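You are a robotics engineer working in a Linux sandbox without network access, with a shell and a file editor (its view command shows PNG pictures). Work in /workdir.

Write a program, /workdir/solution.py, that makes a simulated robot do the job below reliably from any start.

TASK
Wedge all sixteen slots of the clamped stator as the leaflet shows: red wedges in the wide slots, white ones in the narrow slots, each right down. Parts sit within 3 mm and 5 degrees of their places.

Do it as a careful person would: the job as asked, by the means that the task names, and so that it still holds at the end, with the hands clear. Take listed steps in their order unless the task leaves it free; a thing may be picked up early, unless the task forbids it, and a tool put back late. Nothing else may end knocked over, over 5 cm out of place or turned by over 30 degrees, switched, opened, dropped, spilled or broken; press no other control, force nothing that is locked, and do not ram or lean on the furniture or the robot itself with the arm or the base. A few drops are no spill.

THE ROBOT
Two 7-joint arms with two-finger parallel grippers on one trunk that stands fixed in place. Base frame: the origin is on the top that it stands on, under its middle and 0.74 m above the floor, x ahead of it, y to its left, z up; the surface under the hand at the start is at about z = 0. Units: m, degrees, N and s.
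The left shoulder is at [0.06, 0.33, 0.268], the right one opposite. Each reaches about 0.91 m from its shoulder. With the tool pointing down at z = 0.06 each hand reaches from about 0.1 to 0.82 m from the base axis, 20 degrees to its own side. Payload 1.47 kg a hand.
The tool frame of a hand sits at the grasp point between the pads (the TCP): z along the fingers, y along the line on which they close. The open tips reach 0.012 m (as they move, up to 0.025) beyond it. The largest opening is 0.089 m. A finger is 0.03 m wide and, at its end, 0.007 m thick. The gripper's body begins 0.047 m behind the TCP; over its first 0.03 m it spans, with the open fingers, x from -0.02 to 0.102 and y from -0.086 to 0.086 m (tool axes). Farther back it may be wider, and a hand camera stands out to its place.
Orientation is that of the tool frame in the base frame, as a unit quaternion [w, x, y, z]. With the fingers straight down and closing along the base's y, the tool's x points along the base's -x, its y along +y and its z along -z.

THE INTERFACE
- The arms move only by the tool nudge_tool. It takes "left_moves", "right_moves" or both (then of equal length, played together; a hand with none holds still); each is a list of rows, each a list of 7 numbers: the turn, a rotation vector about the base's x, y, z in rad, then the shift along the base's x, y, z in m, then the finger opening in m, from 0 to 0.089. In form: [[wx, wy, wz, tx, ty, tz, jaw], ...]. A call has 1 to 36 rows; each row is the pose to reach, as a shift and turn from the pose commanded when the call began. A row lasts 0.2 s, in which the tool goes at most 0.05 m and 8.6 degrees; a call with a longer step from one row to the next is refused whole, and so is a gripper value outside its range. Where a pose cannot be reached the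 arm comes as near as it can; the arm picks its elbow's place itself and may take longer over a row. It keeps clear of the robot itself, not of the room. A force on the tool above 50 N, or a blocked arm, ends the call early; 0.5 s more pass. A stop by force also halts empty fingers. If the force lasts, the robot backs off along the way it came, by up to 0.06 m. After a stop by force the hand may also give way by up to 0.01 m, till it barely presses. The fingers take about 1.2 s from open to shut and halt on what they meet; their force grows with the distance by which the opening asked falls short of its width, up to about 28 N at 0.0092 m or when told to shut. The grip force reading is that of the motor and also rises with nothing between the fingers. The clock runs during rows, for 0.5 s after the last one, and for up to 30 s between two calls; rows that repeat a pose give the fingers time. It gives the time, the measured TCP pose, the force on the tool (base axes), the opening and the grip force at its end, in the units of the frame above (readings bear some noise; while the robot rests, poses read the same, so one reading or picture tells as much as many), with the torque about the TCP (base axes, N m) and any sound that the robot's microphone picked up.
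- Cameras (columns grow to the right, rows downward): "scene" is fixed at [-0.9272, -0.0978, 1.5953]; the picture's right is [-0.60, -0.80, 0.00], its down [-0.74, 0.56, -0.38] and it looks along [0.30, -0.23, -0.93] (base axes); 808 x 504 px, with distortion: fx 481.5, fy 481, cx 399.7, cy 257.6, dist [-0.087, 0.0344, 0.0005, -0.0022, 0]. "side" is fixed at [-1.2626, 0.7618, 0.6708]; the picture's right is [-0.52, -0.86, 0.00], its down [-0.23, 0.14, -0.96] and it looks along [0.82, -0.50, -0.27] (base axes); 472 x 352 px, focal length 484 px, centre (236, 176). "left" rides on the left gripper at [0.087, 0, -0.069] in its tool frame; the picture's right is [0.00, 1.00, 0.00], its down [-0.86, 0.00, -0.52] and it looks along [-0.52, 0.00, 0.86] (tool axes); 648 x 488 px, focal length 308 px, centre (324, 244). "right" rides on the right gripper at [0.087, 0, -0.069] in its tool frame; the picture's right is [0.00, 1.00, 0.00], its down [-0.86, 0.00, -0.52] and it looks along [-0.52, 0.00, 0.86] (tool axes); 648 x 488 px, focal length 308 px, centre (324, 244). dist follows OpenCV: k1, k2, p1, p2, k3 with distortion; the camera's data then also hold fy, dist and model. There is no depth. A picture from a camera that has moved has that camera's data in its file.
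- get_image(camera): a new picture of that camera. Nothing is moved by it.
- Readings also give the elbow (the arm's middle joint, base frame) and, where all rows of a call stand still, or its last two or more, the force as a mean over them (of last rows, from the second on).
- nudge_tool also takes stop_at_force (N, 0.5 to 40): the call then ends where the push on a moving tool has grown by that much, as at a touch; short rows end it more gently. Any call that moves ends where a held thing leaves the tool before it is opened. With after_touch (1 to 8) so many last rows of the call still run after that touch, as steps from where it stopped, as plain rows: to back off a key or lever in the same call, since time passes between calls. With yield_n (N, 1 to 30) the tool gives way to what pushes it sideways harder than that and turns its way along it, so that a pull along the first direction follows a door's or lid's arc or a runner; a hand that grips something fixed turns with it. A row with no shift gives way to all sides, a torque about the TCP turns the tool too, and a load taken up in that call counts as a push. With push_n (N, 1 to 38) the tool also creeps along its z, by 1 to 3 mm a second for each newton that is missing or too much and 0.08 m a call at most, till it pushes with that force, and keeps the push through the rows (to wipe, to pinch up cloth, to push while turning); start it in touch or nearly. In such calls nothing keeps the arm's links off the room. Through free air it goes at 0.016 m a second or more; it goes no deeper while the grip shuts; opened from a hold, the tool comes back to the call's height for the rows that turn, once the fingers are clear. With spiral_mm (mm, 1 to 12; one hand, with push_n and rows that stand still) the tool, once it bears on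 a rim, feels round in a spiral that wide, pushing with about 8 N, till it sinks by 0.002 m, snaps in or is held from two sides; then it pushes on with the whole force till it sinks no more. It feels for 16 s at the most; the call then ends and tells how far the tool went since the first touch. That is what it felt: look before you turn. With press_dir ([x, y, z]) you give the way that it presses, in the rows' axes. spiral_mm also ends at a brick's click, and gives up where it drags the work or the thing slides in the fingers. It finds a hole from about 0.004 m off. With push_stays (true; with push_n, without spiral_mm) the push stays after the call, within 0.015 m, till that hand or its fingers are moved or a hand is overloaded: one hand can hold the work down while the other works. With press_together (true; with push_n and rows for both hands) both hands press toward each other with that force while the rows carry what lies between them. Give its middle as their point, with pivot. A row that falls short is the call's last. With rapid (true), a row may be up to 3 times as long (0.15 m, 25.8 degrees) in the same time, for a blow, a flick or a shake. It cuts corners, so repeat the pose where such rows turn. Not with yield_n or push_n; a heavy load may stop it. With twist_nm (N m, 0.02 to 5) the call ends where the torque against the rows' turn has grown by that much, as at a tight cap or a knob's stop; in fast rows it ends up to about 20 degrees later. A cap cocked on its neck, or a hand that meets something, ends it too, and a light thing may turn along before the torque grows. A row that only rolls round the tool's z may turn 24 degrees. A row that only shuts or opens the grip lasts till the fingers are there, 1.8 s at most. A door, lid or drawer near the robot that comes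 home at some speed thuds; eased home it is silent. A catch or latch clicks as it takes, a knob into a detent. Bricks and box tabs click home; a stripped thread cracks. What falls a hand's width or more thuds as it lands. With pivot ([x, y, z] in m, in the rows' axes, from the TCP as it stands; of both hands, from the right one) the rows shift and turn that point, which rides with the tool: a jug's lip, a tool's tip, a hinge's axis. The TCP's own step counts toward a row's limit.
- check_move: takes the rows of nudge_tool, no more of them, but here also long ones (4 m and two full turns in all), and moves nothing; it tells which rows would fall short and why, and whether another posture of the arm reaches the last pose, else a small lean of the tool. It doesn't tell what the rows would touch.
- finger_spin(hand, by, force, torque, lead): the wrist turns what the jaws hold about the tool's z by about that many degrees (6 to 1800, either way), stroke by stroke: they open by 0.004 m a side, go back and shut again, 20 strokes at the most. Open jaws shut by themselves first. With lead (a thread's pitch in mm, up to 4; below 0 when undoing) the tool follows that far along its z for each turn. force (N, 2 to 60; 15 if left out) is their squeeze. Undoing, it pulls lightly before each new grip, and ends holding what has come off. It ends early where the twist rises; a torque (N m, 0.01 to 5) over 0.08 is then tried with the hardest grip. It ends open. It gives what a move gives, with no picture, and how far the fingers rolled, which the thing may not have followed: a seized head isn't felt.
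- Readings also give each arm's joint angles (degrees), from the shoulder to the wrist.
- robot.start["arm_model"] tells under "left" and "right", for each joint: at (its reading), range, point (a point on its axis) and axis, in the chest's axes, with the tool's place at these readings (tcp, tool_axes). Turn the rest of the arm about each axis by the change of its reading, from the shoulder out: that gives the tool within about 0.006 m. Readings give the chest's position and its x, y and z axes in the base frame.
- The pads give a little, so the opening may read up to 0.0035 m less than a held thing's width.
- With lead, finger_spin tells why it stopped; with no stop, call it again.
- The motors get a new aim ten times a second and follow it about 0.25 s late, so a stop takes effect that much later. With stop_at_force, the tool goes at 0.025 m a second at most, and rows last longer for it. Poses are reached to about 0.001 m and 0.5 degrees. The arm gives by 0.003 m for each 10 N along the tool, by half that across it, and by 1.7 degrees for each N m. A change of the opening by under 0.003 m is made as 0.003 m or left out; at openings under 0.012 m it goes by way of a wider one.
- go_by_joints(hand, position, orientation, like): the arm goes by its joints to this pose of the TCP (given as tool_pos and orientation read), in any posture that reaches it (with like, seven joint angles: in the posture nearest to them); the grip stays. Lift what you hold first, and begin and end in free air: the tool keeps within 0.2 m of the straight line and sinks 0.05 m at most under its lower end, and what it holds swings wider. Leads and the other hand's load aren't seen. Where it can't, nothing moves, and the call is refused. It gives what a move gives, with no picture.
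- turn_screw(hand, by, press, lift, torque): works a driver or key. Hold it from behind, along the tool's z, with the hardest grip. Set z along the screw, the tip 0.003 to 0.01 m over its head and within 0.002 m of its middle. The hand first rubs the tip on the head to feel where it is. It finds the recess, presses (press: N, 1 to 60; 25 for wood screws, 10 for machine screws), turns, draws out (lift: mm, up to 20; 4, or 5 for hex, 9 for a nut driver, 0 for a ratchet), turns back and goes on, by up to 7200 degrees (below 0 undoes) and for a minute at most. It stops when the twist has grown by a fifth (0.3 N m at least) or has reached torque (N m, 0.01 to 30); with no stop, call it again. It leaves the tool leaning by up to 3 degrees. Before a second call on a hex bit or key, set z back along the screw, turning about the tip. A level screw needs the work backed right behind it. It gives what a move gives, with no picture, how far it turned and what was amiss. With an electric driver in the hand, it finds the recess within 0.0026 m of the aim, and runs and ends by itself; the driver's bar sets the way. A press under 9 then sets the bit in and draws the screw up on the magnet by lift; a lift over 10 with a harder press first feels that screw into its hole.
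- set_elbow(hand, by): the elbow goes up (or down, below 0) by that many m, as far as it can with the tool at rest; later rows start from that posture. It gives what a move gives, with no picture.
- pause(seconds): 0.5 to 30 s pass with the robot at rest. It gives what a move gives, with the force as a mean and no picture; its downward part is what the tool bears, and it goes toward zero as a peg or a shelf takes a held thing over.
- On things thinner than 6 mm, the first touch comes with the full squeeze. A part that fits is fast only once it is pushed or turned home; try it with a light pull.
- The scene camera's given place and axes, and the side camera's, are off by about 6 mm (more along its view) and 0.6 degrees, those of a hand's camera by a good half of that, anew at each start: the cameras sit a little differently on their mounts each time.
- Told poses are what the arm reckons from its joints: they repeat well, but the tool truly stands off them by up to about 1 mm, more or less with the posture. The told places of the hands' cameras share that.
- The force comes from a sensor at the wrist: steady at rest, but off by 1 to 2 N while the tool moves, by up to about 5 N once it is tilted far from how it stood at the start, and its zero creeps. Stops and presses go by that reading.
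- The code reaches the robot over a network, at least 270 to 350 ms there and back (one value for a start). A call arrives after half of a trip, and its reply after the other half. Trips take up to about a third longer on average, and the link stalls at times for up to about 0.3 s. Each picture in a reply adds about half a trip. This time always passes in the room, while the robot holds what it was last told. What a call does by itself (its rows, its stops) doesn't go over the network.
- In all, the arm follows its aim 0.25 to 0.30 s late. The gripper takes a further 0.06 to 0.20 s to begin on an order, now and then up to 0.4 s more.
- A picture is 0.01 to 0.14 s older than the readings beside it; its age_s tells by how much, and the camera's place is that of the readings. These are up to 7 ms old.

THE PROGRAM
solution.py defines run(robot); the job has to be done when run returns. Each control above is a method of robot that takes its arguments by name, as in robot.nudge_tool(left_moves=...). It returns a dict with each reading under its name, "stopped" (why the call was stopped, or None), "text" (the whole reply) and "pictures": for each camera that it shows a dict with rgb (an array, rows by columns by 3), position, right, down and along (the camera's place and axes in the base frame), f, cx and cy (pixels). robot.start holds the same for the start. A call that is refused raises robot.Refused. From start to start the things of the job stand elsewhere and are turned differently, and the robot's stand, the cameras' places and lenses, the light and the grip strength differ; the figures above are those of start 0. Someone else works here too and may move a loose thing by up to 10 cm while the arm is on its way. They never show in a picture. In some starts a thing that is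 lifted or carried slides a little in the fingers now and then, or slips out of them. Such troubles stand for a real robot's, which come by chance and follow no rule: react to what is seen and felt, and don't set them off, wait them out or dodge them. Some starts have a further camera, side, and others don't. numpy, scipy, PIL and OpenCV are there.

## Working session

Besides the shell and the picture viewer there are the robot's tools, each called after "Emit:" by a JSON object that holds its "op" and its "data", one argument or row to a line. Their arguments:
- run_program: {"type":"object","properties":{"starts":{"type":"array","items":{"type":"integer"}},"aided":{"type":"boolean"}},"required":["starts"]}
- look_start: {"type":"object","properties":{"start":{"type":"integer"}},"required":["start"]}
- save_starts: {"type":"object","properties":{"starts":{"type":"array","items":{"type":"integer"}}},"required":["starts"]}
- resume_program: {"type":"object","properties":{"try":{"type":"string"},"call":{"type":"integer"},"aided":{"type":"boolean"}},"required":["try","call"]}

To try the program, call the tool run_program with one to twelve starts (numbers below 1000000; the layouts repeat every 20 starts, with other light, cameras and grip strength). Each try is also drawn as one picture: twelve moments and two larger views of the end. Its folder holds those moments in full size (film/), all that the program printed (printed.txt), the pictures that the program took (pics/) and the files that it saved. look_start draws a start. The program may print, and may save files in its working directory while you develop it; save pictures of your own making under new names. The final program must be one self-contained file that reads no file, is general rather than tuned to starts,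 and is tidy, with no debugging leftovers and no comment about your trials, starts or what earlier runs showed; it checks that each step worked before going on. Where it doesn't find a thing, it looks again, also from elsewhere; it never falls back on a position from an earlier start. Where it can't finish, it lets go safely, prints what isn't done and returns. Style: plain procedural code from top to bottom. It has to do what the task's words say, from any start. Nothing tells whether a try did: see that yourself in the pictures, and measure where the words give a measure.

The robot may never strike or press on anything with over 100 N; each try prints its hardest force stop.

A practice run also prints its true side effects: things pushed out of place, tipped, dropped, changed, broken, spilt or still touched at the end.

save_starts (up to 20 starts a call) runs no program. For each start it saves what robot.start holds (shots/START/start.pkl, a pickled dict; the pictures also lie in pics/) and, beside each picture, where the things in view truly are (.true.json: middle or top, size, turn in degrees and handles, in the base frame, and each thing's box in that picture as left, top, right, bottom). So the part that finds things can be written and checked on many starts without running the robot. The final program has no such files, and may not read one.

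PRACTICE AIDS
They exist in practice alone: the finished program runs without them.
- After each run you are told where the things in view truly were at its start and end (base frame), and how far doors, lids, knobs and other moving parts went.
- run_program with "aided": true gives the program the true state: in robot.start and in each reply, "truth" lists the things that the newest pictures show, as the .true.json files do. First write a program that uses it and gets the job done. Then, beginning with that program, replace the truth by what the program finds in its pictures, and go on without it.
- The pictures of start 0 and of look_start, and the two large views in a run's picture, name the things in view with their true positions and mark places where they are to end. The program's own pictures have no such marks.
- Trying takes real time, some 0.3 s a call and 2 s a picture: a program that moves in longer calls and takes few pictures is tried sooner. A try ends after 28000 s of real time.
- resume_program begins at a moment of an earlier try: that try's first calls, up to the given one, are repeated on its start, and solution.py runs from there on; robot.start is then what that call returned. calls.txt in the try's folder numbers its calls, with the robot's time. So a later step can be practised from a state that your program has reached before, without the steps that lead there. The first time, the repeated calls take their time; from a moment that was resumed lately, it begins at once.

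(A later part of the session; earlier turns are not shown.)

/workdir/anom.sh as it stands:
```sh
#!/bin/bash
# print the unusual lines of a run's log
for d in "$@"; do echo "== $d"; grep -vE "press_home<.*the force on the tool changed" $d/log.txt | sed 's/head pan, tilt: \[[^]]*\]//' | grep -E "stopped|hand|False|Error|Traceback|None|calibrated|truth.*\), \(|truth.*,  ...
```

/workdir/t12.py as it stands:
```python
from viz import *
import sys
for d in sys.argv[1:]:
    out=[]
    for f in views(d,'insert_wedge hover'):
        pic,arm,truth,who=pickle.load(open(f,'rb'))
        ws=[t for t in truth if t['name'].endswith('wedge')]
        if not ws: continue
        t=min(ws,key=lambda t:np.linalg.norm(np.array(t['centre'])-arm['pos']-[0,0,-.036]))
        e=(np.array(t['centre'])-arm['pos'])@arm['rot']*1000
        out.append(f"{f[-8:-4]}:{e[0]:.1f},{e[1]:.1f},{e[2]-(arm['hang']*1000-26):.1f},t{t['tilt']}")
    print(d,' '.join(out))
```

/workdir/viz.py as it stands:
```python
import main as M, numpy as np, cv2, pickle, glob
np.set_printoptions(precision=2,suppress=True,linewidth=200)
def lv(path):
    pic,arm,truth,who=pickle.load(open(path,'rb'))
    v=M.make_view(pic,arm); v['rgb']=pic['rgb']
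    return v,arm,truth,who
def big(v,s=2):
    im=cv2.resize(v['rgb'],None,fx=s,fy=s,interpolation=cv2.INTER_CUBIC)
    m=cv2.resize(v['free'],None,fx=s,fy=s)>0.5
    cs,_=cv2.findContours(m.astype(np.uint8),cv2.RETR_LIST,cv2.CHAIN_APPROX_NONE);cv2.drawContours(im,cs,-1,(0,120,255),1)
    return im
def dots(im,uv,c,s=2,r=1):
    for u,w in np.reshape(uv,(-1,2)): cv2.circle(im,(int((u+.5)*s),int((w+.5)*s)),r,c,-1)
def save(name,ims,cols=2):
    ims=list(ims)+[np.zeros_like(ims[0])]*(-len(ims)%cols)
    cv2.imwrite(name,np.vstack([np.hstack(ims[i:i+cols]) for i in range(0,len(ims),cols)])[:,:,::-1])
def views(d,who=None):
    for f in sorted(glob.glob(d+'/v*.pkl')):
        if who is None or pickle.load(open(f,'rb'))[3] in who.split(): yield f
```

Emit:
{"op": "run_program", "data": {
  "starts": [2,24,31,34,5,7,9,10],
  "aided": true
}}

```text
start 2: the program ran to its end; ended at 502 s after 177 calls; force stops 0; side effects: none; picture: runs/013_start2/film.png
truly, at the start (base frame, m): wide wedge middle [0.266, 0.155, 0.026], turned -117.0 degrees; wide wedge middle [0.249, 0.121, 0.026], turned -117.0 degrees; narrow wedge middle [0.245, -0.201, 0.026], turned -83.0 degrees; stator leaflet middle [0.509, -0.143, 0.133], turned -88.0 degrees; narrow wedge block middle [0.194, -0.227, 0.009], turned -83.0 degrees; wide wedge block middle [0.209, 0.162, 0.009], turned -117.0 degrees; spinner nut middle [0.252, 0.272, 0.012], turned -90.0 degrees; small thumb nut middle [0.195, 0.287, 0.007], turned -90.0 degrees; fan impeller middle [0.352, 0.365, 0.011], turned -90.0 degrees; drive collar middle [0.248, 0.33, 0.005], turned -90.0 degrees; motor rotor middle [0.225, 0.405, 0.065], turned -90.0 degrees
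truly, at the end (base frame, m): wide wedge middle [0.283, -0.076, 0.052], turned 12.0 degrees; wide wedge middle [0.268, -0.077, 0.052], turned -11.0 degrees; narrow wedge middle [0.175, -0.198, 0.026], turned -85.0 degrees; narrow wedge middle [0.177, -0.236, 0.026], turned -85.0 degrees; wide wedge middle [0.238, -0.047, 0.052], turned -78.0 degrees; wide wedge middle [0.238, -0.032, 0.052], turned -101.0 degrees; narrow wedge middle [0.244, -0.061, 0.052], turned -57.0 degrees; narrow wedge middle [0.254, -0.071, 0.052], turned -35.0 degrees; wide wedge middle [0.268, -0.003, 0.052], turned 11.0 degrees; wide wedge middle [0.262, 0.09, 0.002], turned -63.0 degrees; narrow wedge middle [0.254, -0.009, 0.052], turned -146.0 degrees; narrow wedge middle [0.244, -0.019, 0.052], turned -121.0 degrees; wide wedge middle [0.283, -0.003, 0.052], turned -11.0 degrees; wide wedge middle [0.312, -0.033, 0.052], turned -78.0 degrees; narrow wedge middle [0.306, -0.019, 0.052], turned -56.0 degrees; narrow wedge middle [0.296, -0.009, 0.052], turned -32.0 degrees
Not done: no further red wedge was found
Not done: the wedge in slot 10 does not go right down
Slots wedged: 12 of 16

start 24: the program ran to its end; ended at 564 s after 195 calls; force stops 0; side effects: none; picture: runs/013_start24/film.png
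truly, at the start (base frame, m): wide wedge middle [0.169, 0.303, 0.026], turned -117.0 degrees; wide wedge middle [0.151, 0.269, 0.026], turned -117.0 degrees; narrow wedge middle [0.141, -0.1, 0.026], turned -117.0 degrees; narrow wedge middle [0.123, -0.134, 0.026], turned -117.0 degrees; wide wedge middle [0.201, 0.287, 0.026], turned -117.0 degrees; wide wedge middle [0.183, 0.253, 0.026], turned -117.0 degrees; narrow wedge middle [0.173, -0.117, 0.026], turned -117.0 degrees; narrow wedge middle [0.156, -0.151, 0.026], turned -117.0 degrees; wide wedge middle [0.233, 0.27, 0.026], turned -117.0 degrees; wide wedge middle [0.215, 0.236, 0.026], turned -117.0 degrees; narrow wedge middle [0.205, -0.133, 0.026], turned -117.0 degrees; narrow wedge middle [0.188, -0.167, 0.026], turned -117.0 degrees; wide wedge middle [0.265, 0.254, 0.026], turned -117.0 degrees; wide wedge middle [0.247, 0.22, 0.026], turned -117.0 degrees; narrow wedge middle [0.237, -0.149, 0.026], turned -117.0 degrees; narrow wedge middle [0.22, -0.183, 0.026], turned -117.0 degrees
truly, at the end (base frame, m): wide wedge middle [0.218, 0.023, 0.052], turned -11.0 degrees; wide wedge middle [0.232, 0.023, 0.052], turned 11.0 degrees; narrow wedge middle [0.204, 0.091, 0.052], turned -146.0 degrees; narrow wedge middle [0.246, 0.029, 0.052], turned 34.0 degrees; wide wedge middle [0.188, 0.067, 0.052], turned -99.0 degrees; wide wedge middle [0.188, 0.053, 0.052], turned -77.0 degrees; narrow wedge middle [0.194, 0.081, 0.052], turned -124.0 degrees; narrow wedge middle [0.256, 0.039, 0.052], turned 57.0 degrees; wide wedge middle [0.232, 0.097, 0.052], turned -11.0 degrees; wide wedge middle [0.218, 0.097, 0.052], turned 11.0 degrees; narrow wedge middle [0.246, 0.091, 0.052], turned -34.0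 degrees; narrow wedge middle [0.204, 0.029, 0.052], turned 146.0 degrees; wide wedge middle [0.3, 0.232, 0.026], turned -119.0 degrees; wide wedge middle [0.262, 0.068, 0.052], turned -79.0 degrees; narrow wedge middle [0.256, 0.081, 0.052], turned -54.0 degrees; narrow wedge middle [0.194, 0.039, 0.052], turned -56.0 degrees
Not done: no further red wedge was found
Slots wedged: 15 of 16

start 31: the program ran to its end; ended at 163 s after 75 calls; force stops 0; side effects: none; picture: runs/013_start31/film.png
truly, at the start (base frame, m): wide wedge middle [0.139, 0.24, 0.026], turned -71.0 degrees; wide wedge middle [0.151, 0.204, 0.026], turned -71.0 degrees; narrow wedge middle [0.215, -0.118, 0.026], turned -101.0 degrees; wide wedge middle [0.173, 0.251, 0.026], turned -71.0 degrees; wide wedge middle [0.185, 0.215, 0.026], turned -71.0 degrees; narrow wedge middle [0.258, -0.088, 0.026], turned -101.0 degrees; narrow wedge middle [0.25, -0.125, 0.026], turned -101.0 degrees; wide wedge middle [0.207, 0.263, 0.026], turned -71.0 degrees; wide wedge middle [0.22, 0.227, 0.026], turned -71.0 degrees; narrow wedge middle [0.293, -0.095, 0.026], turned -101.0 degrees; narrow wedge middle [0.285, -0.132, 0.026], turned -101.0 degrees; wide wedge middle [0.241, 0.275, 0.026], turned -71.0 degrees; wide wedge middle [0.254, 0.239, 0.026], turned -71.0 degrees; narrow wedge middle [0.328, -0.102, 0.026], turned -101.0 degrees; narrow wedge middle [0.321, -0.139, 0.026], turned -101.0 degrees; stator leaflet middle [0.525, 0.002, 0.133], turned -85.0 degrees
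truly, at the end (base frame, m): wide wedge middle [0.165, 0.215, 0.026], turned -71.0 degrees; wide wedge middle [0.176, 0.179, 0.026], turned -71.0 degrees; narrow wedge middle [0.222, -0.081, 0.026], turned -101.0 degrees; narrow wedge middle [0.215, -0.118, 0.026], turned -101.0 degrees; wide wedge middle [0.216, 0.229, 0.003], turned -77.0 degrees; wide wedge middle [0.233, 0.198, 0.003], turned -71.0 degrees; narrow wedge middle [0.258, -0.088, 0.026], turned -101.0 degrees; narrow wedge middle [0.25, -0.125, 0.026], turned -101.0 degrees; wide wedge middle [0.254, 0.246, 0.003], turned -70.0 degrees; wide wedge middle [0.269, 0.212, 0.002], turned -68.0 degrees; narrow wedge middle [0.293, -0.095, 0.026], turned -101.0 degrees; narrow wedge middle [0.285, -0.132, 0.026], turned -101.0 degrees; wide wedge middle [0.298, 0.262, 0.002], turned -70.0 degrees; wide wedge middle [0.361, 0.064, 0.096], turned -82.0 degrees; narrow wedge middle [0.328, -0.102, 0.026], turned -101.0 degrees; narrow wedge middle [0.321, -0.139, 0.026], turned -101.0 degrees
Not done: the wedge does not go into slot 0
Not done: the slots of the stator cannot be made out
Slots wedged: 0 of 16

start 34: the program ran to its end; ended at 449 s after 174 calls; force stops 0; side effects: none; picture: runs/013_start34/film.png
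truly, at the start (base frame, m): wide wedge middle [0.163, 0.264, 0.026], turned -103.0 degrees; wide wedge middle [0.154, 0.227, 0.026], turned -103.0 degrees; narrow wedge middle [0.186, -0.187, 0.026], turned -94.0 degrees; narrow wedge middle [0.183, -0.225, 0.026], turned -94.0 degrees; wide wedge middle [0.198, 0.256, 0.026], turned -103.0 degrees; wide wedge middle [0.189, 0.219, 0.026], turned -103.0 degrees; narrow wedge middle [0.221, -0.189, 0.026], turned -94.0 degrees; narrow wedge middle [0.219, -0.227, 0.026], turned -94.0 degrees; wide wedge middle [0.233, 0.248, 0.026], turned -103.0 degrees; wide wedge middle [0.225, 0.211, 0.026], turned -103.0 degrees; narrow wedge middle [0.257, -0.192, 0.026], turned -94.0 degrees; narrow wedge middle [0.255, -0.23, 0.026], turned -94.0 degrees; wide wedge middle [0.268, 0.24, 0.026], turned -103.0 degrees; wide wedge middle [0.26, 0.203, 0.026], turned -103.0 degrees; narrow wedge middle [0.293, -0.195, 0.026], turned -94.0 degrees; narrow wedge middle [0.291, -0.232, 0.026], turned -94.0 degrees
truly, at the end (base frame, m): wide wedge middle [0.262, 0.003, 0.052], turned -101.0 degrees; wide wedge middle [0.232, -0.027, 0.052], turned 11.0 degrees; narrow wedge middle [0.186, -0.187, 0.026], turned -94.0 degrees; narrow wedge middle [0.183, -0.225, 0.026], turned -94.0 degrees; wide wedge middle [0.218, -0.026, 0.052], turned -11.0 degrees; wide wedge middle [0.188, 0.003, 0.052], turned -79.0 degrees; narrow wedge middle [0.221, -0.189, 0.026], turned -94.0 degrees; narrow wedge middle [0.219, -0.227, 0.026], turned -94.0 degrees; wide wedge middle [0.188, 0.018, 0.052], turned -101.0 degrees; wide wedge middle [0.218, 0.047, 0.052], turned 11.0 degrees; narrow wedge middle [0.257, -0.192, 0.026], turned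 -94.0 degrees; narrow wedge middle [0.255, -0.23, 0.026], turned -94.0 degrees; wide wedge middle [0.232, 0.047, 0.052], turned -12.0 degrees; wide wedge middle [0.262, 0.017, 0.052], turned -79.0 degrees; narrow wedge middle [0.256, 0.031, 0.052], turned -57.0 degrees; narrow wedge middle [0.206, 0.01, 0.028], turned -1.0 degrees
Not done: the wedge does not go into slot 2
Slots wedged: 9 of 16

start 5: the program ran to its end; ended at 574 s after 207 calls; force stops 0; side effects: none; picture: runs/013_start5/film.png
truly, at the start (base frame, m): narrow wedge middle [0.33, -0.162, 0.026], turned -86.0 degrees; narrow wedge middle [0.333, -0.2, 0.026], turned -86.0 degrees; narrow wedge middle [0.366, -0.16, 0.026], turned -86.0 degrees; narrow wedge middle [0.369, -0.198, 0.026], turned -86.0 degrees; narrow wedge middle [0.402, -0.157, 0.026], turned -86.0 degrees; narrow wedge middle [0.405, -0.195, 0.026], turned -86.0 degrees; wide wedge middle [0.261, 0.181, 0.026], turned -79.0 degrees; narrow wedge middle [0.438, -0.154, 0.026], turned -86.0 degrees; narrow wedge middle [0.441, -0.192, 0.026], turned -86.0 degrees; stator leaflet middle [0.597, -0.04, 0.133], turned -85.0 degrees; narrow wedge block middle [0.386, -0.177, 0.009], turned -86.0 degrees; spinner nut middle [0.302, 0.322, 0.012], turned -90.0 degrees; wide wedge block middle [0.205, 0.19, 0.009], turned -79.0 degrees; fan impeller middle [0.402, 0.415, 0.011], turned -90.0 degrees; small thumb nut middle [0.245, 0.337, 0.007], turned -90.0 degrees; rotor block middle [0.275, 0.455, 0.013], turned -90.0 degrees
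truly, at the end (base frame, m): wide wedge middle [0.361, 0.003, 0.052], turned 79.0 degrees; wide wedge middle [0.317, -0.027, 0.052], turned 169.0 degrees; narrow wedge middle [0.346, -0.021, 0.052], turned -146.0 degrees; narrow wedge middle [0.356, -0.011, 0.052], turned -120.0 degrees; wide wedge middle [0.332, -0.027, 0.052], turned -169.0 degrees; wide wedge middle [0.288, 0.017, 0.052], turned -100.0 degrees; narrow wedge middle [0.294, -0.011, 0.052], turned -56.0 degrees; narrow wedge middle [0.304, -0.021, 0.052], turned -33.0 degrees; wide wedge middle [0.288, 0.003, 0.052], turned -78.0 degrees; wide wedge middle [0.332, 0.047, 0.052], turned -11.0 degrees; narrow wedge middle [0.304, 0.041, 0.052], turned -147.0 degrees; narrow wedge middle [0.294, 0.031, 0.052], turned -124.0 degrees; wide wedge middle [0.318, 0.047, 0.052], turned 10.0 degrees; wide wedge middle [0.362, 0.017, 0.052], turned -79.0 degrees; narrow wedge middle [0.356, 0.031, 0.052], turned -56.0 degrees; narrow wedge middle [0.346, 0.041, 0.052], turned -34.0 degrees
Slots wedged: 16 of 16

start 7: the program ran to its end; ended at 445 s after 179 calls; force stops 0; side effects: none; picture: runs/013_start7/film.png
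truly, at the start (base frame, m): wide wedge middle [0.229, 0.226, 0.026], turned -78.0 degrees; wide wedge middle [0.237, 0.189, 0.026], turned -78.0 degrees; narrow wedge middle [0.157, -0.122, 0.026], turned -98.0 degrees; wide wedge middle [0.264, 0.233, 0.026], turned -78.0 degrees; wide wedge middle [0.272, 0.196, 0.026], turned -78.0 degrees; wide wedge middle [0.3, 0.24, 0.026], turned -78.0 degrees; wide wedge middle [0.307, 0.203, 0.026], turned -78.0 degrees; wide wedge middle [0.335, 0.247, 0.026], turned -78.0 degrees; wide wedge middle [0.343, 0.21, 0.026], turned -78.0 degrees; narrow wedge middle [0.264, -0.138, 0.026], turned -98.0 degrees; narrow wedge middle [0.259, -0.176, 0.026], turned -98.0 degrees; stator leaflet middle [0.524, -0.1, 0.133], turned -91.0 degrees; wide wedge block middle [0.286, 0.218, 0.009], turned -78.0 degrees; spinner nut middle [0.302, 0.322, 0.012], turned -90.0 degrees; fan impeller middle [0.402, 0.415, 0.011], turned -90.0 degrees; drive collar middle [0.298, 0.38, 0.005], turned -90.0 degrees
truly, at the end (base frame, m): wide wedge middle [0.362, 0.003, 0.052], turned -101.0 degrees; wide wedge middle [0.318, -0.027, 0.052], turned -11.0 degrees; narrow wedge middle [0.158, -0.122, 0.026], turned -99.0 degrees; narrow wedge middle [0.152, -0.16, 0.026], turned -98.0 degrees; wide wedge middle [0.332, -0.027, 0.052], turned 11.0 degrees; wide wedge middle [0.288, 0.003, 0.052], turned -79.0 degrees; narrow wedge middle [0.193, -0.128, 0.026], turned -99.0 degrees; narrow wedge middle [0.187, -0.165, 0.026], turned -98.0 degrees; wide wedge middle [0.288, 0.018, 0.052], turned -101.0 degrees; wide wedge middle [0.318, 0.047, 0.052], turned 11.0 degrees; narrow wedge middle [0.223, -0.171, 0.026], turned -98.0 degrees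; wide wedge middle [0.332, 0.047, 0.052], turned -11.0 degrees; wide wedge middle [0.362, 0.017, 0.052], turned -79.0 degrees; narrow wedge middle [0.264, -0.14, 0.026], turned -99.0 degrees; narrow wedge middle [0.351, 0.028, 0.094], turned -43.0 degrees
Not done: the wedge does not go into slot 2
Slots wedged: 9 of 16

start 9: the program ran to its end; ended at 492 s after 176 calls; force stops 0; side effects: none; picture: runs/013_start9/film.png
truly, at the start (base frame, m): narrow wedge middle [0.269, -0.225, 0.026], turned -71.0 degrees; narrow wedge middle [0.282, -0.261, 0.026], turned -71.0 degrees; narrow wedge middle [0.303, -0.214, 0.026], turned -71.0 degrees; narrow wedge middle [0.316, -0.25, 0.026], turned -71.0 degrees; wide wedge middle [0.205, 0.131, 0.026], turned -126.0 degrees; narrow wedge middle [0.337, -0.202, 0.026], turned -71.0 degrees; narrow wedge middle [0.35, -0.238, 0.026], turned -71.0 degrees; wide wedge middle [0.235, 0.109, 0.026], turned -126.0 degrees; wide wedge middle [0.212, 0.079, 0.026], turned -126.0 degrees; narrow wedge middle [0.371, -0.19, 0.026], turned -71.0 degrees; narrow wedge middle [0.384, -0.226, 0.026], turned -71.0 degrees; stator leaflet middle [0.532, 0.036, 0.133], turned -95.0 degrees; narrow wedge block middle [0.327, -0.226, 0.009], turned -71.0 degrees; wide wedge block middle [0.18, 0.126, 0.009], turned -126.0 degrees; spinner nut middle [0.302, 0.272, 0.012], turned -90.0 degrees; small thumb nut middle [0.245, 0.287, 0.007], turned -90.0 degrees
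truly, at the end (base frame, m): wide wedge middle [0.362, -0.047, 0.052], turned -101.0 degrees; wide wedge middle [0.332, -0.077, 0.052], turned 11.0 degrees; narrow wedge middle [0.269, -0.225, 0.026], turned -71.0 degrees; narrow wedge middle [0.282, -0.261, 0.026], turned -71.0 degrees; wide wedge middle [0.318, -0.076, 0.052], turned -11.0 degrees; wide wedge middle [0.288, -0.047, 0.052], turned -79.0 degrees; narrow wedge middle [0.294, -0.06, 0.052], turned -56.0 degrees; narrow wedge middle [0.304, -0.071, 0.052], turned -32.0 degrees; wide wedge middle [0.288, -0.033, 0.052], turned -101.0 degrees; wide wedge middle [0.318, -0.003, 0.052], turned 14.0 degrees; narrow wedge middle [0.304, -0.009, 0.052], turned -146.0 degrees; narrow wedge middle [0.294, -0.019, 0.052], turned -124.0 degrees; wide wedge middle [0.332, -0.003, 0.052], turned -12.0 degrees; wide wedge middle [0.362, -0.032, 0.052], turned -80.0 degrees; narrow wedge middle [0.356, -0.019, 0.052], turned -56.0 degrees; narrow wedge middle [0.346, -0.009, 0.052], turned -36.0 degrees
Not done: the wedge in slot 10 does not go right down
Slots wedged: 13 of 16

start 10: the program ran to its end; ended at 350 s after 148 calls; force stops 0; side effects: none; picture: runs/013_start10/film.png
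truly, at the start (base frame, m): narrow wedge middle [0.231, -0.288, 0.026], turned -75.0 degrees; narrow wedge middle [0.241, -0.325, 0.026], turned -75.0 degrees; narrow wedge middle [0.266, -0.279, 0.026], turned -75.0 degrees; narrow wedge middle [0.276, -0.316, 0.026], turned -75.0 degrees; narrow wedge middle [0.301, -0.27, 0.026], turned -75.0 degrees; narrow wedge middle [0.311, -0.306, 0.026], turned -75.0 degrees; wide wedge middle [0.371, 0.097, 0.026], turned -108.0 degrees; narrow wedge middle [0.335, -0.26, 0.026], turned -75.0 degrees; narrow wedge middle [0.345, -0.297, 0.026], turned -75.0 degrees; stator leaflet middle [0.577, -0.103, 0.133], turned -95.0 degrees; narrow wedge block middle [0.288, -0.293, 0.009], turned -75.0 degrees; wide wedge block middle [0.314, 0.095, 0.009], turned -108.0 degrees; spinner nut middle [0.302, 0.222, 0.012], turned -90.0 degrees; fan impeller middle [0.402, 0.315, 0.011], turned -90.0 degrees
truly, at the end (base frame, m): wide wedge middle [0.268, 0.13, 0.026], turned -108.0 degrees; wide wedge middle [0.257, 0.093, 0.026], turned -108.0 degrees; narrow wedge middle [0.346, -0.121, 0.052], turned -146.0 degrees; narrow wedge middle [0.304, -0.121, 0.052], turned -33.0 degrees; wide wedge middle [0.302, 0.119, 0.026], turned -108.0 degrees; wide wedge middle [0.291, 0.083, 0.026], turned -108.0 degrees; narrow wedge middle [0.294, -0.111, 0.052], turned -59.0 degrees; narrow wedge middle [0.294, -0.07, 0.052], turned -124.0 degrees; wide wedge middle [0.337, 0.108, 0.026], turned -108.0 degrees; wide wedge middle [0.325, 0.072, 0.026], turned -108.0 degrees; narrow wedge middle [0.304, -0.059, 0.052], turned -146.0 degrees; narrow wedge middle [0.346, -0.059, 0.052], turned -34.0 degrees; wide wedge middle [0.371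, 0.097, 0.026], turned -108.0 degrees; wide wedge middle [0.36, 0.061, 0.026], turned -108.0 degrees; narrow wedge middle [0.356, -0.069, 0.052], turned -56.0 degrees; narrow wedge middle [0.345, -0.297, 0.026], turned -78.0 degrees
Not done: the block with the red wedges was not found
Not done: no further white wedge was found
Slots wedged: 7 of 16
```

```bash
cd /workdir; python3 t12.py runs/013_start*; W=250 N=9 ./anom.sh runs/013_start*
```

```text
runs/013_start10 0086:-0.1,-0.3,-0.2,t0 0095:0.5,0.5,0.1,t0 0104:0.5,-0.1,-0.2,t0 0113:-0.5,-0.1,1.2,t0 0122:-0.2,0.0,-0.2,t0 0131:-0.3,-0.1,-0.1,t0 0140:0.1,0.3,0.2,t0
runs/013_start2 0027:0.1,0.4,0.1,t0 0036:-0.2,0.5,-0.4,t0 0045:-72.1,-15.0,71.8,t0 0047:-72.8,-14.9,112.1,t0 0053:0.7,-0.1,-0.6,t0 0062:0.1,-0.2,-0.3,t0 0071:0.6,0.6,-0.4,t0 0080:0.2,0.3,0.5,t0 0089:-0.9,0.4,0.7,t0 0122:-0.9,-0.1,0.3,t0 0131:0.0,-0.7,0.5,t0 0140:-0.5,-0.5,0.9,t0 0149:0.3,0.3,-0.3,t0 0158:-0.3,-0.3,-0.3,t0 0167:-0.5,-0.1,-0.5,t0
runs/013_start24 0035:-0.2,0.1,-0.4,t0 0045:-0.4,-0.3,0.1,t0 0054:-0.2,-0.4,-0.4,t1 0063:-0.9,-0.6,-0.4,t0 0072:-0.5,-0.7,0.0,t0 0081:-0.4,-0.4,-0.8,t0 0090:-0.6,0.1,-0.5,t0 0121:-1.0,0.6,0.1,t0 0130:-1.2,0.7,-0.4,t0 0139:-1.8,-0.0,-0.0,t0 0148:-0.4,-0.2,-0.4,t0 0157:-0.5,0.2,0.5,t0 0166:-0.3,-0.4,-0.3,t0 0176:0.1,0.4,2.0,t0 0187:0.7,0.2,0.5,t0
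runs/013_start31 0029:-0.7,0.1,0.8,t0 0031:-0.3,0.5,0.2,t0 0034:0.2,0.6,-0.2,t0 0037:0.4,-0.3,0.2,t1 0040:0.2,-0.1,0.0,t2 0043:0.4,0.3,-0.1,t2 0046:0.2,-0.0,0.1,t2 0049:0.5,-0.2,0.2,t2
runs/013_start34 0029:-0.2,0.3,-0.1,t0 0038:0.3,0.6,-0.3,t0 0047:0.3,-0.3,0.1,t0 0056:0.6,0.1,-0.7,t0 0065:0.0,0.2,-0.7,t0 0074:0.5,-0.3,0.2,t0 0083:1.1,-0.6,0.3,t0 0092:1.3,0.4,-0.2,t0 0123:4.6,0.2,-0.3,t0 0125:5.7,-0.1,0.3,t0 0128:5.7,-0.0,-0.3,t1 0131:4.9,-0.2,0.4,t1 0134:5.2,-0.1,0.2,t2 0137:4.7,0.2,0.1,t2 0147:8.9,-0.1,-0.9,t0 0149:9.7,0.4,-0.0,t1 0152:8.5,-0.3,-0.3,t2 0155:8.3,0.1,-0.1,t3 0158:8.6,-0.2,-0.3,t3 0161:8.3,-0.3,-0.2,t3 0164:8.2,0.2,-0.9,t4 0167:7.9,-0.1,-0.5,t5
runs/013_start5 0027:-0.4,0.1,-0.4,t0 0037:-0.5,-0.0,-0.4,t0 0046:-0.4,0.1,0.4,t0 0055:0.1,0.6,0.3,t0 0064:-0.2,0.3,-0.1,t0 0075:-1.7,-0.0,-0.2,t0 0077:-1.4,-0.4,-0.1,t0 0080:-1.7,0.2,-0.1,t0 0092:-1.2,0.2,0.4,t0 0102:-0.6,0.4,-0.1,t0 0133:-0.3,-0.2,0.1,t0 0142:0.2,-0.4,0.0,t0 0151:0.4,0.0,0.1,t0 0161:0.1,0.0,0.5,t0 0171:0.3,-0.4,0.4,t0 0181:-0.7,-0.1,-0.4,t0 0190:-0.2,0.2,-0.1,t0 0199:0.2,0.0,-0.9,t0
runs/013_start7 0027:-0.3,0.3,-0.1,t0 0036:-0.6,-0.4,-0.4,t0 0045:-0.4,-0.3,-0.1,t1 0054:0.8,-0.1,-0.6,t0 0063:-0.7,0.2,0.5,t0 0072:-0.1,-0.2,0.6,t0 0081:-0.3,0.1,0.5,t0 0090:-0.7,0.2,-0.4,t0 0127:4.2,1.4,-0.6,t0 0129:4.9,1.1,-0.1,t1 0132:3.8,1.1,-0.3,t1 0135:4.6,1.8,-0.3,t2 0138:4.2,1.7,-0.2,t2 0141:4.1,1.2,-0.2,t2 0152:8.9,1.3,-0.2,t0 0154:8.6,1.1,0.0,t0 0157:9.2,1.1,0.1,t0 0160:9.2,1.0,0.0,t1 0163:8.9,1.3,0.0,t1 0166:8.5,0.6,0.1,t1 0169:8.8,0.7,0.0,t1 0172:8.8,1.4,0.0,t1
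runs/013_start9 0027:-0.7,0.2,-0.1,t0 0036:-0.3,-0.1,0.1,t0 0045:0.1,0.2,-0.6,t0 0054:0.9,0.5,-0.2,t0 0063:-0.9,0.1,-0.8,t1 0072:0.9,-0.0,-0.2,t0 0081:0.3,-0.6,-0.3,t0 0090:0.4,0.4,0.3,t0 0121:-1.6,-0.8,0.5,t0 0130:-1.1,-1.0,0.1,t0 0139:-1.9,0.4,1.2,t0 0148:-1.8,0.3,0.4,t0 0157:-1.1,-0.3,-0.9,t0 0166:-1.0,-0.6,-0.3,t1
== runs/013_start10
12 25.1 nudge r travel<calibrate [0.3434, -0.0917, 0.1902] F [0.3, 0.0, 0.2] w 0.0888 [-50, -72, 65, 134, 60, 93, 175]  right hand out of reach, approached as far as the arm can: row 5 (row 5: the arm would meet the robot's body; short by 0.003 m and
14 26.8 nudge r travel<calibrate [0.3434, -0.0917, 0.1901] F [0.3, -0.3, 0.0] w 0.0888 [-50, -72, 65, 134, 60, 93, 175]  right hand out of reach, approached as far as the arm can: row 1 (row 1: the arm would meet the robot's body; short by 0.003 m an
16 28.5 nudge r travel<calibrate [0.3434, -0.0917, 0.1901] F [0.0, -0.1, 0.2] w 0.0888 [-50, -72, 65, 134, 60, 93, 175]  right hand out of reach, approached as far as the arm can: row 1 (row 1: the arm would meet the robot's body; short by 0.002 m an
18 30.2 nudge r travel<calibrate [0.3434, -0.0917, 0.1901] F [0.1, 0.0, 0.1] w 0.0888 [-50, -72, 65, 134, 60, 93, 175]  right hand out of reach, approached as far as the arm can: row 1 (row 1: the arm would meet the robot's body; short by 0.002 m and
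      calibrated [325.0048 -88.1487  -0.6977  69.8245] [ 1.9747  0.6253  0.1852 -0.0994  0.2064  0.5255]
20 31.9 nudge r travel<survey<find_block [0.3431, -0.0917, 0.1986] F [0.3, 0.0, 0.0] w 0.0888 [-50, -72, 64, 133, 59, 94, 175]  right hand out of reach, approached as far as the arm can: row 1 (row 1: the arm would meet the robot's body; short by 0.0
22 35.6 nudge r travel<take_wedge [0.3433, -0.0919, 0.1995] F [0.3, 0.0, -0.2] w 0.018 [-50, -71, 64, 133, 59, 94, 175]  right hand out of reach, approached as far as the arm can: row 3 (row 3: the arm would meet the robot's body; short by 0.011 m an
24 37.2 nudge r take_wedge<wedge_slots [0.3433, -0.0919, 0.1995] F [0.3, -0.1, -0.1] w 0.018 [-50, -71, 64, 133, 59, 94, 175]  right hand out of reach, approached as far as the arm can: row 1 (row 1: the arm would meet the robot's body; short by 0.00
       take_wedge -> False
== runs/013_start2
      calibrated [275.3348 -39.9962  -0.1678  69.6836] [-2.5769 -1.8674  5.3035  0.3132 -0.2487  0.0643]
44 116.7 nudge r travel<insert_wedge [0.2452, 0.0599, 0.1602] F [-0.4, -0.2, -0.3] w 0.0 [79, -2, -15, 131, 0, 50, -67] stopped in row 13 (right hand): the held thing left the tool; the commanded pose is now the measured one 
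      truth [('wide', [0.262, 0.09, 0.002], -63.0, 90)]
      truth [('wide', [0.262, 0.09, 0.002], -63.0, 90)]
       insert_wedge -> False
      truth [('wide', [0.262, 0.09, 0.002], -63.0, 90)]
      truth [('wide', [0.267, -0.004, 0.11], 11.0, 0), ('wide', [0.262, 0.09, 0.002], -63.0, 90)]
      truth [('wide', [0.262, 0.09, 0.002], -63.0, 90)]
      truth [('wide', [0.239, -0.032, 0.11], -101.0, 0), ('wide', [0.262, 0.09, 0.002], -63.0, 90)]
== runs/013_start24
      calibrated [225.5482  60.3886  -0.1651  69.7761] [-0.6802  3.5844  3.4109  0.1068  0.1156 -0.2588]
27 61.8 nudge r take_wedge<wedge_slots [0.2995, 0.2342, 0.0916] F [0.1, 0.1, -0.5] w 0.0 [61, 35, 6, 90, -4, 54, 7] stopped in row 5 (right hand): the held thing left the tool; the commanded pose is now the measured one 
      truth [('wide', [0.211, 0.292, 0.026], -125.0, 5), ('wide', [0.189, 0.261, 0.026], -124.0, 5), ('wide', [0.241, 0.272, 0.026], -125.0, 5), ('wide', [0.219, 0.241, 0.026], -125.0, 5), ('wide', [0.271, 0.252, 0.026], -125.0, 5), ('wide', [0.249, 
       take_wedge -> False
      truth [('wide', [0.211, 0.292, 0.026], -125.0, 5), ('wide', [0.189, 0.261, 0.026], -124.0, 5), ('wide', [0.241, 0.272, 0.026], -125.0, 5), ('wide', [0.219, 0.241, 0.026], -125.0, 5), ('wide', [0.271, 0.252, 0.026], -125.0, 5), ('wide', [0.249, 
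      truth [('wide', [0.211, 0.292, 0.026], -124.0, 5), ('wide', [0.19, 0.261, 0.026], -124.0, 5), ('wide', [0.241, 0.272, 0.026], -124.0, 5), ('wide', [0.22, 0.24, 0.026], -124.0, 5), ('wide', [0.271, 0.252, 0.026], -124.0, 5), ('wide', [0.25, 0.22
      truth [('wide', [0.211, 0.292, 0.026], -124.0, 5), ('wide', [0.19, 0.261, 0.026], -124.0, 5), ('wide', [0.241, 0.272, 0.026], -124.0, 5), ('wide', [0.22, 0.24, 0.026], -124.0, 5), ('wide', [0.271, 0.252, 0.026], -124.0, 5), ('wide', [0.25, 0.22
      truth [('wide', [0.212, 0.292, 0.026], -125.0, 5), ('wide', [0.19, 0.26, 0.026], -125.0, 5), ('wide', [0.241, 0.271, 0.026], -125.0, 5), ('wide', [0.22, 0.24, 0.026], -125.0, 5), ('wide', [0.233, 0.096, 0.11], -11.0, 0), ('wide', [0.25, 0.22, 0
      truth [('wide', [0.212, 0.292, 0.026], -125.0, 5), ('wide', [0.19, 0.26, 0.026], -125.0, 5), ('wide', [0.241, 0.271, 0.026], -125.0, 5), ('wide', [0.22, 0.24, 0.026], -125.0, 5), ('wide', [0.25, 0.22, 0.026], -125.0, 5)]
== runs/013_start31
      calibrated [324.726   59.4726  -0.2018  69.6945] [-1.2482 -1.3121 -1.6446 -0.0726 -0.115   0.2441]
      truth [('wide', [0.216, 0.229, 0.003], -77.0, 86), ('wide', [0.233, 0.198, 0.003], -71.0, 86), ('wide', [0.254, 0.246, 0.003], -70.0, 87), ('wide', [0.269, 0.212, 0.002], -68.0, 90), ('wide', [0.298, 0.262, 0.002], -70.0, 90), ('wide', [0.361, 
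30 69.7 nudge r insert_wedge<wedge_slots [0.3614, 0.067, 0.1248] F [0.2, 0.3, 0.5] w 0.0029 [54, 12, -2, 119, 0, 47, -48] stopped in row 12 (right hand): the force on the tool changed by as much as was asked; the commanded pose now lies on the row's 
      truth [('wide', [0.216, 0.229, 0.003], -77.0, 86), ('wide', [0.233, 0.198, 0.003], -71.0, 86), ('wide', [0.254, 0.246, 0.003], -70.0, 87), ('wide', [0.269, 0.212, 0.002], -68.0, 90), ('wide', [0.298, 0.262, 0.002], -70.0, 90), ('wide', [0.362, 
33 74.0 nudge r insert_wedge<wedge_slots [0.3615, 0.0677, 0.1244] F [0.2, -0.3, 0.4] w 0.0029 [54, 12, -1, 118, 0, 48, -48] stopped in row 8 (right hand): the force on the tool changed by as much as was asked; the commanded pose now lies on the row's
      truth [('wide', [0.216, 0.229, 0.003], -77.0, 86), ('wide', [0.233, 0.198, 0.003], -71.0, 86), ('wide', [0.254, 0.246, 0.003], -70.0, 87), ('wide', [0.269, 0.212, 0.002], -68.0, 90), ('wide', [0.298, 0.262, 0.002], -70.0, 90), ('wide', [0.362, 
36 78.6 nudge r insert_wedge<wedge_slots [0.3615, 0.0662, 0.1248] F [0.1, 3.2, 1.2] w 0.0029 [54, 12, -1, 119, 1, 47, -49] stopped in row 10 (right hand): the force on the tool changed by as much as was asked; the commanded pose now lies on the row's
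      truth [('wide', [0.216, 0.229, 0.003], -77.0, 86), ('wide', [0.233, 0.198, 0.003], -71.0, 86), ('wide', [0.254, 0.246, 0.003], -70.0, 87), ('wide', [0.269, 0.212, 0.002], -68.0, 90), ('wide', [0.298, 0.262, 0.002], -70.0, 90), ('wide', [0.361, 
39 83.0 nudge r insert_wedge<wedge_slots [0.3611, 0.0657, 0.1246] F [1.4, 0.5, 1.0] w 0.0029 [53, 12, -1, 119, 0, 47, -48] stopped in row 9 (right hand): the force on the tool changed by as much as was asked; the commanded pose now lies on the row's 
== runs/013_start34
      calibrated [225.2339  10.2429   0.0273  69.7571] [ 2.6953 -0.1056  3.9674 -0.0237 -0.0081  0.0583]
      truth [('wide', [0.19, 0.25, 0.026], -97.0, 5), ('wide', [0.185, 0.213, 0.026], -97.0, 4), ('wide', [0.225, 0.245, 0.026], -98.0, 5), ('wide', [0.22, 0.208, 0.026], -97.0, 4), ('wide', [0.261, 0.241, 0.026], -98.0, 5), ('wide', [0.256, 0.203, 0
      truth [('wide', [0.19, 0.25, 0.026], -97.0, 5), ('wide', [0.185, 0.213, 0.026], -97.0, 4), ('wide', [0.225, 0.245, 0.026], -98.0, 5), ('wide', [0.22, 0.208, 0.026], -97.0, 4), ('wide', [0.261, 0.241, 0.026], -98.0, 5), ('wide', [0.256, 0.203, 0
      truth [('wide', [0.19, 0.25, 0.026], -98.0, 5), ('wide', [0.185, 0.212, 0.026], -98.0, 5), ('wide', [0.226, 0.245, 0.026], -98.0, 5), ('wide', [0.221, 0.208, 0.026], -98.0, 5), ('wide', [0.261, 0.241, 0.026], -98.0, 5), ('wide', [0.256, 0.203, 
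      truth [('wide', [0.19, 0.25, 0.026], -98.0, 5), ('wide', [0.185, 0.212, 0.026], -98.0, 5), ('wide', [0.226, 0.245, 0.026], -98.0, 5), ('wide', [0.221, 0.208, 0.026], -98.0, 5), ('wide', [0.261, 0.241, 0.026], -98.0, 5), ('wide', [0.256, 0.203, 
      truth [('wide', [0.19, 0.25, 0.026], -98.0, 5), ('wide', [0.185, 0.212, 0.026], -98.0, 5), ('wide', [0.226, 0.245, 0.026], -98.0, 5), ('wide', [0.221, 0.208, 0.026], -97.0, 5), ('wide', [0.261, 0.241, 0.026], -98.0, 5), ('wide', [0.218, 0.046, 
      truth [('wide', [0.19, 0.25, 0.026], -98.0, 5), ('wide', [0.185, 0.212, 0.026], -98.0, 5), ('wide', [0.226, 0.245, 0.026], -98.0, 5), ('wide', [0.221, 0.208, 0.026], -97.0, 5), ('wide', [0.261, 0.241, 0.026], -98.0, 5)]
      truth [('wide', [0.19, 0.25, 0.026], -98.0, 5), ('wide', [0.185, 0.212, 0.026], -98.0, 5), ('wide', [0.226, 0.245, 0.026], -98.0, 5), ('wide', [0.221, 0.208, 0.026], -97.0, 5), ('wide', [0.189, 0.018, 0.11], -101.0, 0)]
      truth [('wide', [0.19, 0.25, 0.026], -98.0, 5), ('wide', [0.185, 0.212, 0.026], -98.0, 5), ('wide', [0.226, 0.245, 0.026], -98.0, 5), ('wide', [0.221, 0.208, 0.026], -97.0, 5)]
== runs/013_start5
      calibrated [325.0792   9.9426   0.1366  69.5243] [-1.3346  2.4992 -7.3845  0.0643  0.2448  0.2004]
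76 206.4 nudge r insert_wedge<wedge_slots [0.3177, -0.0265, 0.1312] F [-1.1, 0.0, 0.0] w 0.0028 [50, -5, 0, 140, 0, 45, -119] stopped in row 9 (right hand): the force on the tool changed by as much as was asked; the commanded pose now lies on the row
79 210.1 nudge r insert_wedge<wedge_slots [0.3193, -0.0269, 0.1322] F [-0.4, -0.1, 0.4] w 0.0028 [49, -5, 0, 140, 0, 45, -119] stopped in row 6 (right hand): the force on the tool changed by as much as was asked; the commanded pose now lies on the ro
      calibrated [324.1079  10.415    0.1618  70.2756] [-3.6623  0.4546  7.3269  0.1911 -0.2544 -0.0979]
== runs/013_start7
      calibrated [324.2714  10.2547   0.0135  69.5857] [-1.3036 -0.2426  0.597  -0.2095  0.0793 -0.1117]
      truth [('wide', [0.227, 0.225, 0.026], -78.0, 4), ('wide', [0.332, -0.026, 0.109], 11.0, 0)]
      truth [('wide', [0.227, 0.225, 0.026], -78.0, 4)]
      calibrated [326.5994  11.0581  -0.0823  70.3612] [ 0.6653 -0.5646  0.0215  0.0965 -0.0938  0.4167]
119 330.1 nudge l take_wedge<wedge_slots [0.2673, -0.1326, 0.0922] F [-0.2, 0.6, 0.1] w 0.0 [37, 19, 29, 118, -13, 45, -23] stopped in row 7 (left hand): the held thing left the tool; the commanded pose is now the measured one 
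      truth [('narr', [0.264, -0.14, 0.026], -98.0, 5)]
       take_wedge -> False
      truth [('narr', [0.264, -0.14, 0.026], -98.0, 5)]
      truth [('narr', [0.359, 0.027, 0.111], -57.0, 0), ('narr', [0.264, -0.14, 0.026], -99.0, 5)]
== runs/013_start9
      calibrated [325.0261 -39.7739  -0.1794  69.7026] [-0.5999  3.0542  1.5844  0.1545 -0.0411  0.2014]
      calibrated [325.3798 -41.0125   0.8287  69.5536] [-1.3004 -1.5471 -1.8836  0.0492  0.4376 -0.3834]
       press_home -> False
```

```bash
cd /workdir && sed -n '/find_block ->/,$p' runs/013_start31/log.txt | head -14 | cut -c1-260; grep -h -B3 "press_home -> False" runs/013_start{2,9}/log.txt | cut -c1-200; grep -H "left the tool" runs/013*/log.txt | cut -c1-220; sed -n '/find_block ->/,$p' runs/013_start24/log.txt | head -12 | cut -c1-220;  python3 - <<'E'
from viz import *
import glob
fs=['runs/013_start31/v0029.pkl', list(views('runs/013_start34','take_wedge'))[8], list(views('runs/013_start7','take_wedge'))[10],list(views('runs/013_start24','take_wedge'))[2]]
print(fs)
ims=[lv(f)[0]['rgb'] for f in fs]
save('view/a.png',ims)
E
```

```text
       find_block -> [0.1982 0.238  1.9065]
22 52.2 nudge r travel<take_wedge [0.2552, 0.2377, 0.1] F [-0.3, 0.0, -0.3] w 0.0179 [68, 32, 2, 93, -1, 53, -37]  
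23 image right take_wedge
      fit warm [196.8356 239.3464 108.5649   0.    ] 0.94
       standing_wedges -> [3.4679 3.2522 3.477  3.213  3.7401 3.6826 3.7496 3.7931]
24 55.9 nudge r take_wedge<wedge_slots [0.2542, 0.2385, 0.0616] F [0.2, 0.1, 0.0] w 0.0179 [68, 36, 2, 94, -2, 49, -36]  
25 57.8 nudge r take_wedge<wedge_slots [0.2543, 0.2385, 0.0618] F [0.2, 0.2, 0.0] w 0.0029 [68, 36, 2, 94, -2, 49, -36]  
26 60.5 nudge r take_wedge<wedge_slots [0.2738, 0.2156, 0.062] F [0.3, 0.1, -0.1] w 0.0029 [66, 33, 2, 99, -2, 47, -38]  
27 62.4 nudge r take_wedge<wedge_slots [0.2735, 0.2154, 0.0921] F [-0.3, 0.1, -1.4] w 0.0029 [67, 30, 1, 98, -1, 51, -39]  
       take_wedge -> True
28 65.8 nudge r travel<insert_wedge [0.361, 0.0668, 0.1454] F [0.3, 0.2, 0.5] w 0.0029 [55, 11, -2, 117, 0, 51, -48]  
29 image right insert_wedge
      truth [('wide', [0.216, 0.229, 0.003], -77.0, 86), ('wide', [0.233, 0.198, 0.003], -71.0, 86), ('wide', [0.254, 0.246, 0.003], -70.0, 87), ('wide', [0.269, 0.212, 0.002], -68.0, 90), ('wide', [0.298, 0.262, 0.002], -70.0, 90), ('wide', [0.361, 0.066, 0.1
      fit grey [324.726   59.4726  -0.2018  69.6945] 0.0
       insert_wedge -> True
170 480.4 nudge l press_home<wedge_slots [0.2555, -0.0688, 0.1044] F [-0.2, -0.1, -0.7] w 0.0 [34, 6, 29, 132, -4, 41, 33] stopped in row 12 (left hand): the force on the tool changed by as much as wa
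171 481.9 nudge l press_home<wedge_slots [0.2561, -0.0695, 0.1046] F [-2.2, 5.3, 12.1] w 0.0 [34, 6, 29, 132, -4, 41, 33]  
       press_home -> False
--
       insert_wedge -> True
169 472.4 nudge l press_home<wedge_slots [0.3067, -0.0697, 0.1046] F [-0.3, 0.8, 0.6] w 0.0 [36, 10, 22, 126, -6, 43, 29] stopped in row 13 (left hand): the force on the tool changed by as much as was
170 473.9 nudge l press_home<wedge_slots [0.3071, -0.0704, 0.1054] F [-0.8, 0.5, 2.1] w 0.0 [36, 10, 22, 127, -6, 42, 30] stopped in row 3 (left hand): the force on the tool changed by as much as was 
       press_home -> False
runs/013_start10/log.txt:78 148.0 nudge l take_wedge<wedge_slots [0.3449, -0.2966, 0.0922] F [0.1, 0.1, 0.1] w 0.0 [58, 50, 11, 66, -9, 60, -5] stopped in row 7 (left hand): the held thing left the tool; the commanded po
runs/013_start2/log.txt:44 116.7 nudge r travel<insert_wedge [0.2452, 0.0599, 0.1602] F [-0.4, -0.2, -0.3] w 0.0 [79, -2, -15, 131, 0, 50, -67] stopped in row 13 (right hand): the held thing left the tool; the commanded 
runs/013_start24/log.txt:27 61.8 nudge r take_wedge<wedge_slots [0.2995, 0.2342, 0.0916] F [0.1, 0.1, -0.5] w 0.0 [61, 35, 6, 90, -4, 54, 7] stopped in row 5 (right hand): the held thing left the tool; the commanded pose
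runs/013_start7/log.txt:119 330.1 nudge l take_wedge<wedge_slots [0.2673, -0.1326, 0.0922] F [-0.2, 0.6, 0.1] w 0.0 [37, 19, 29, 118, -13, 45, -23] stopped in row 7 (left hand): the held thing left the tool; the commande
       find_block -> [0.2093 0.2619 1.0969]
22 51.7 nudge r travel<take_wedge [0.266, 0.254, 0.1002] F [0.2, 0.3, -0.3] w 0.0185 [65, 36, 6, 87, -4, 56, 10]  
23 image right take_wedge
      fit warm [208.7647 261.7656  62.5199   0.    ] 0.91
       standing_wedges -> [3.1396 3.0811 1.1607 3.1937 3.5911 3.5698 3.2007 3.3663]
24 55.3 nudge r take_wedge<wedge_slots [0.2658, 0.2537, 0.0624] F [-0.1, -0.1, -0.3] w 0.0185 [65, 39, 6, 89, -5, 51, 11]  
25 57.2 nudge r take_wedge<wedge_slots [0.2658, 0.2538, 0.0626] F [0.1, 0.1, 0.0] w 0.0029 [65, 39, 6, 89, -5, 51, 11]  
26 60.2 nudge r take_wedge<wedge_slots [0.3, 0.2341, 0.0625] F [-0.6, 1.4, 2.1] w 0.0029 [62, 38, 6, 91, -4, 50, 7]  
27 61.8 nudge r take_wedge<wedge_slots [0.2995, 0.2342, 0.0916] F [0.1, 0.1, -0.5] w 0.0 [61, 35, 6, 90, -4, 54, 7] stopped in row 5 (right hand): the held thing left the tool; the commanded pose is now the measured one 
28 64.7 nudge r take_wedge<wedge_slots [0.2993, 0.2339, 0.1199] F [-0.1, 0.0, -0.3] w 0.0889 [61, 33, 6, 88, -4, 57, 7]  
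29 image right take_wedge
      truth [('wide', [0.211, 0.292, 0.026], -125.0, 5), ('wide', [0.189, 0.261, 0.026], -124.0, 5), ('wide', [0.241, 0.272, 0.026], -125.0, 5), ('wide', [0.219, 0.241, 0.026], -125.0, 5), ('wide', [0.271, 0.252, 0.026],
['runs/013_start31/v0029.pkl', 'runs/013_start34/v0119.pkl', 'runs/013_start7/v0123.pkl', 'runs/013_start24/v0031.pkl']
```

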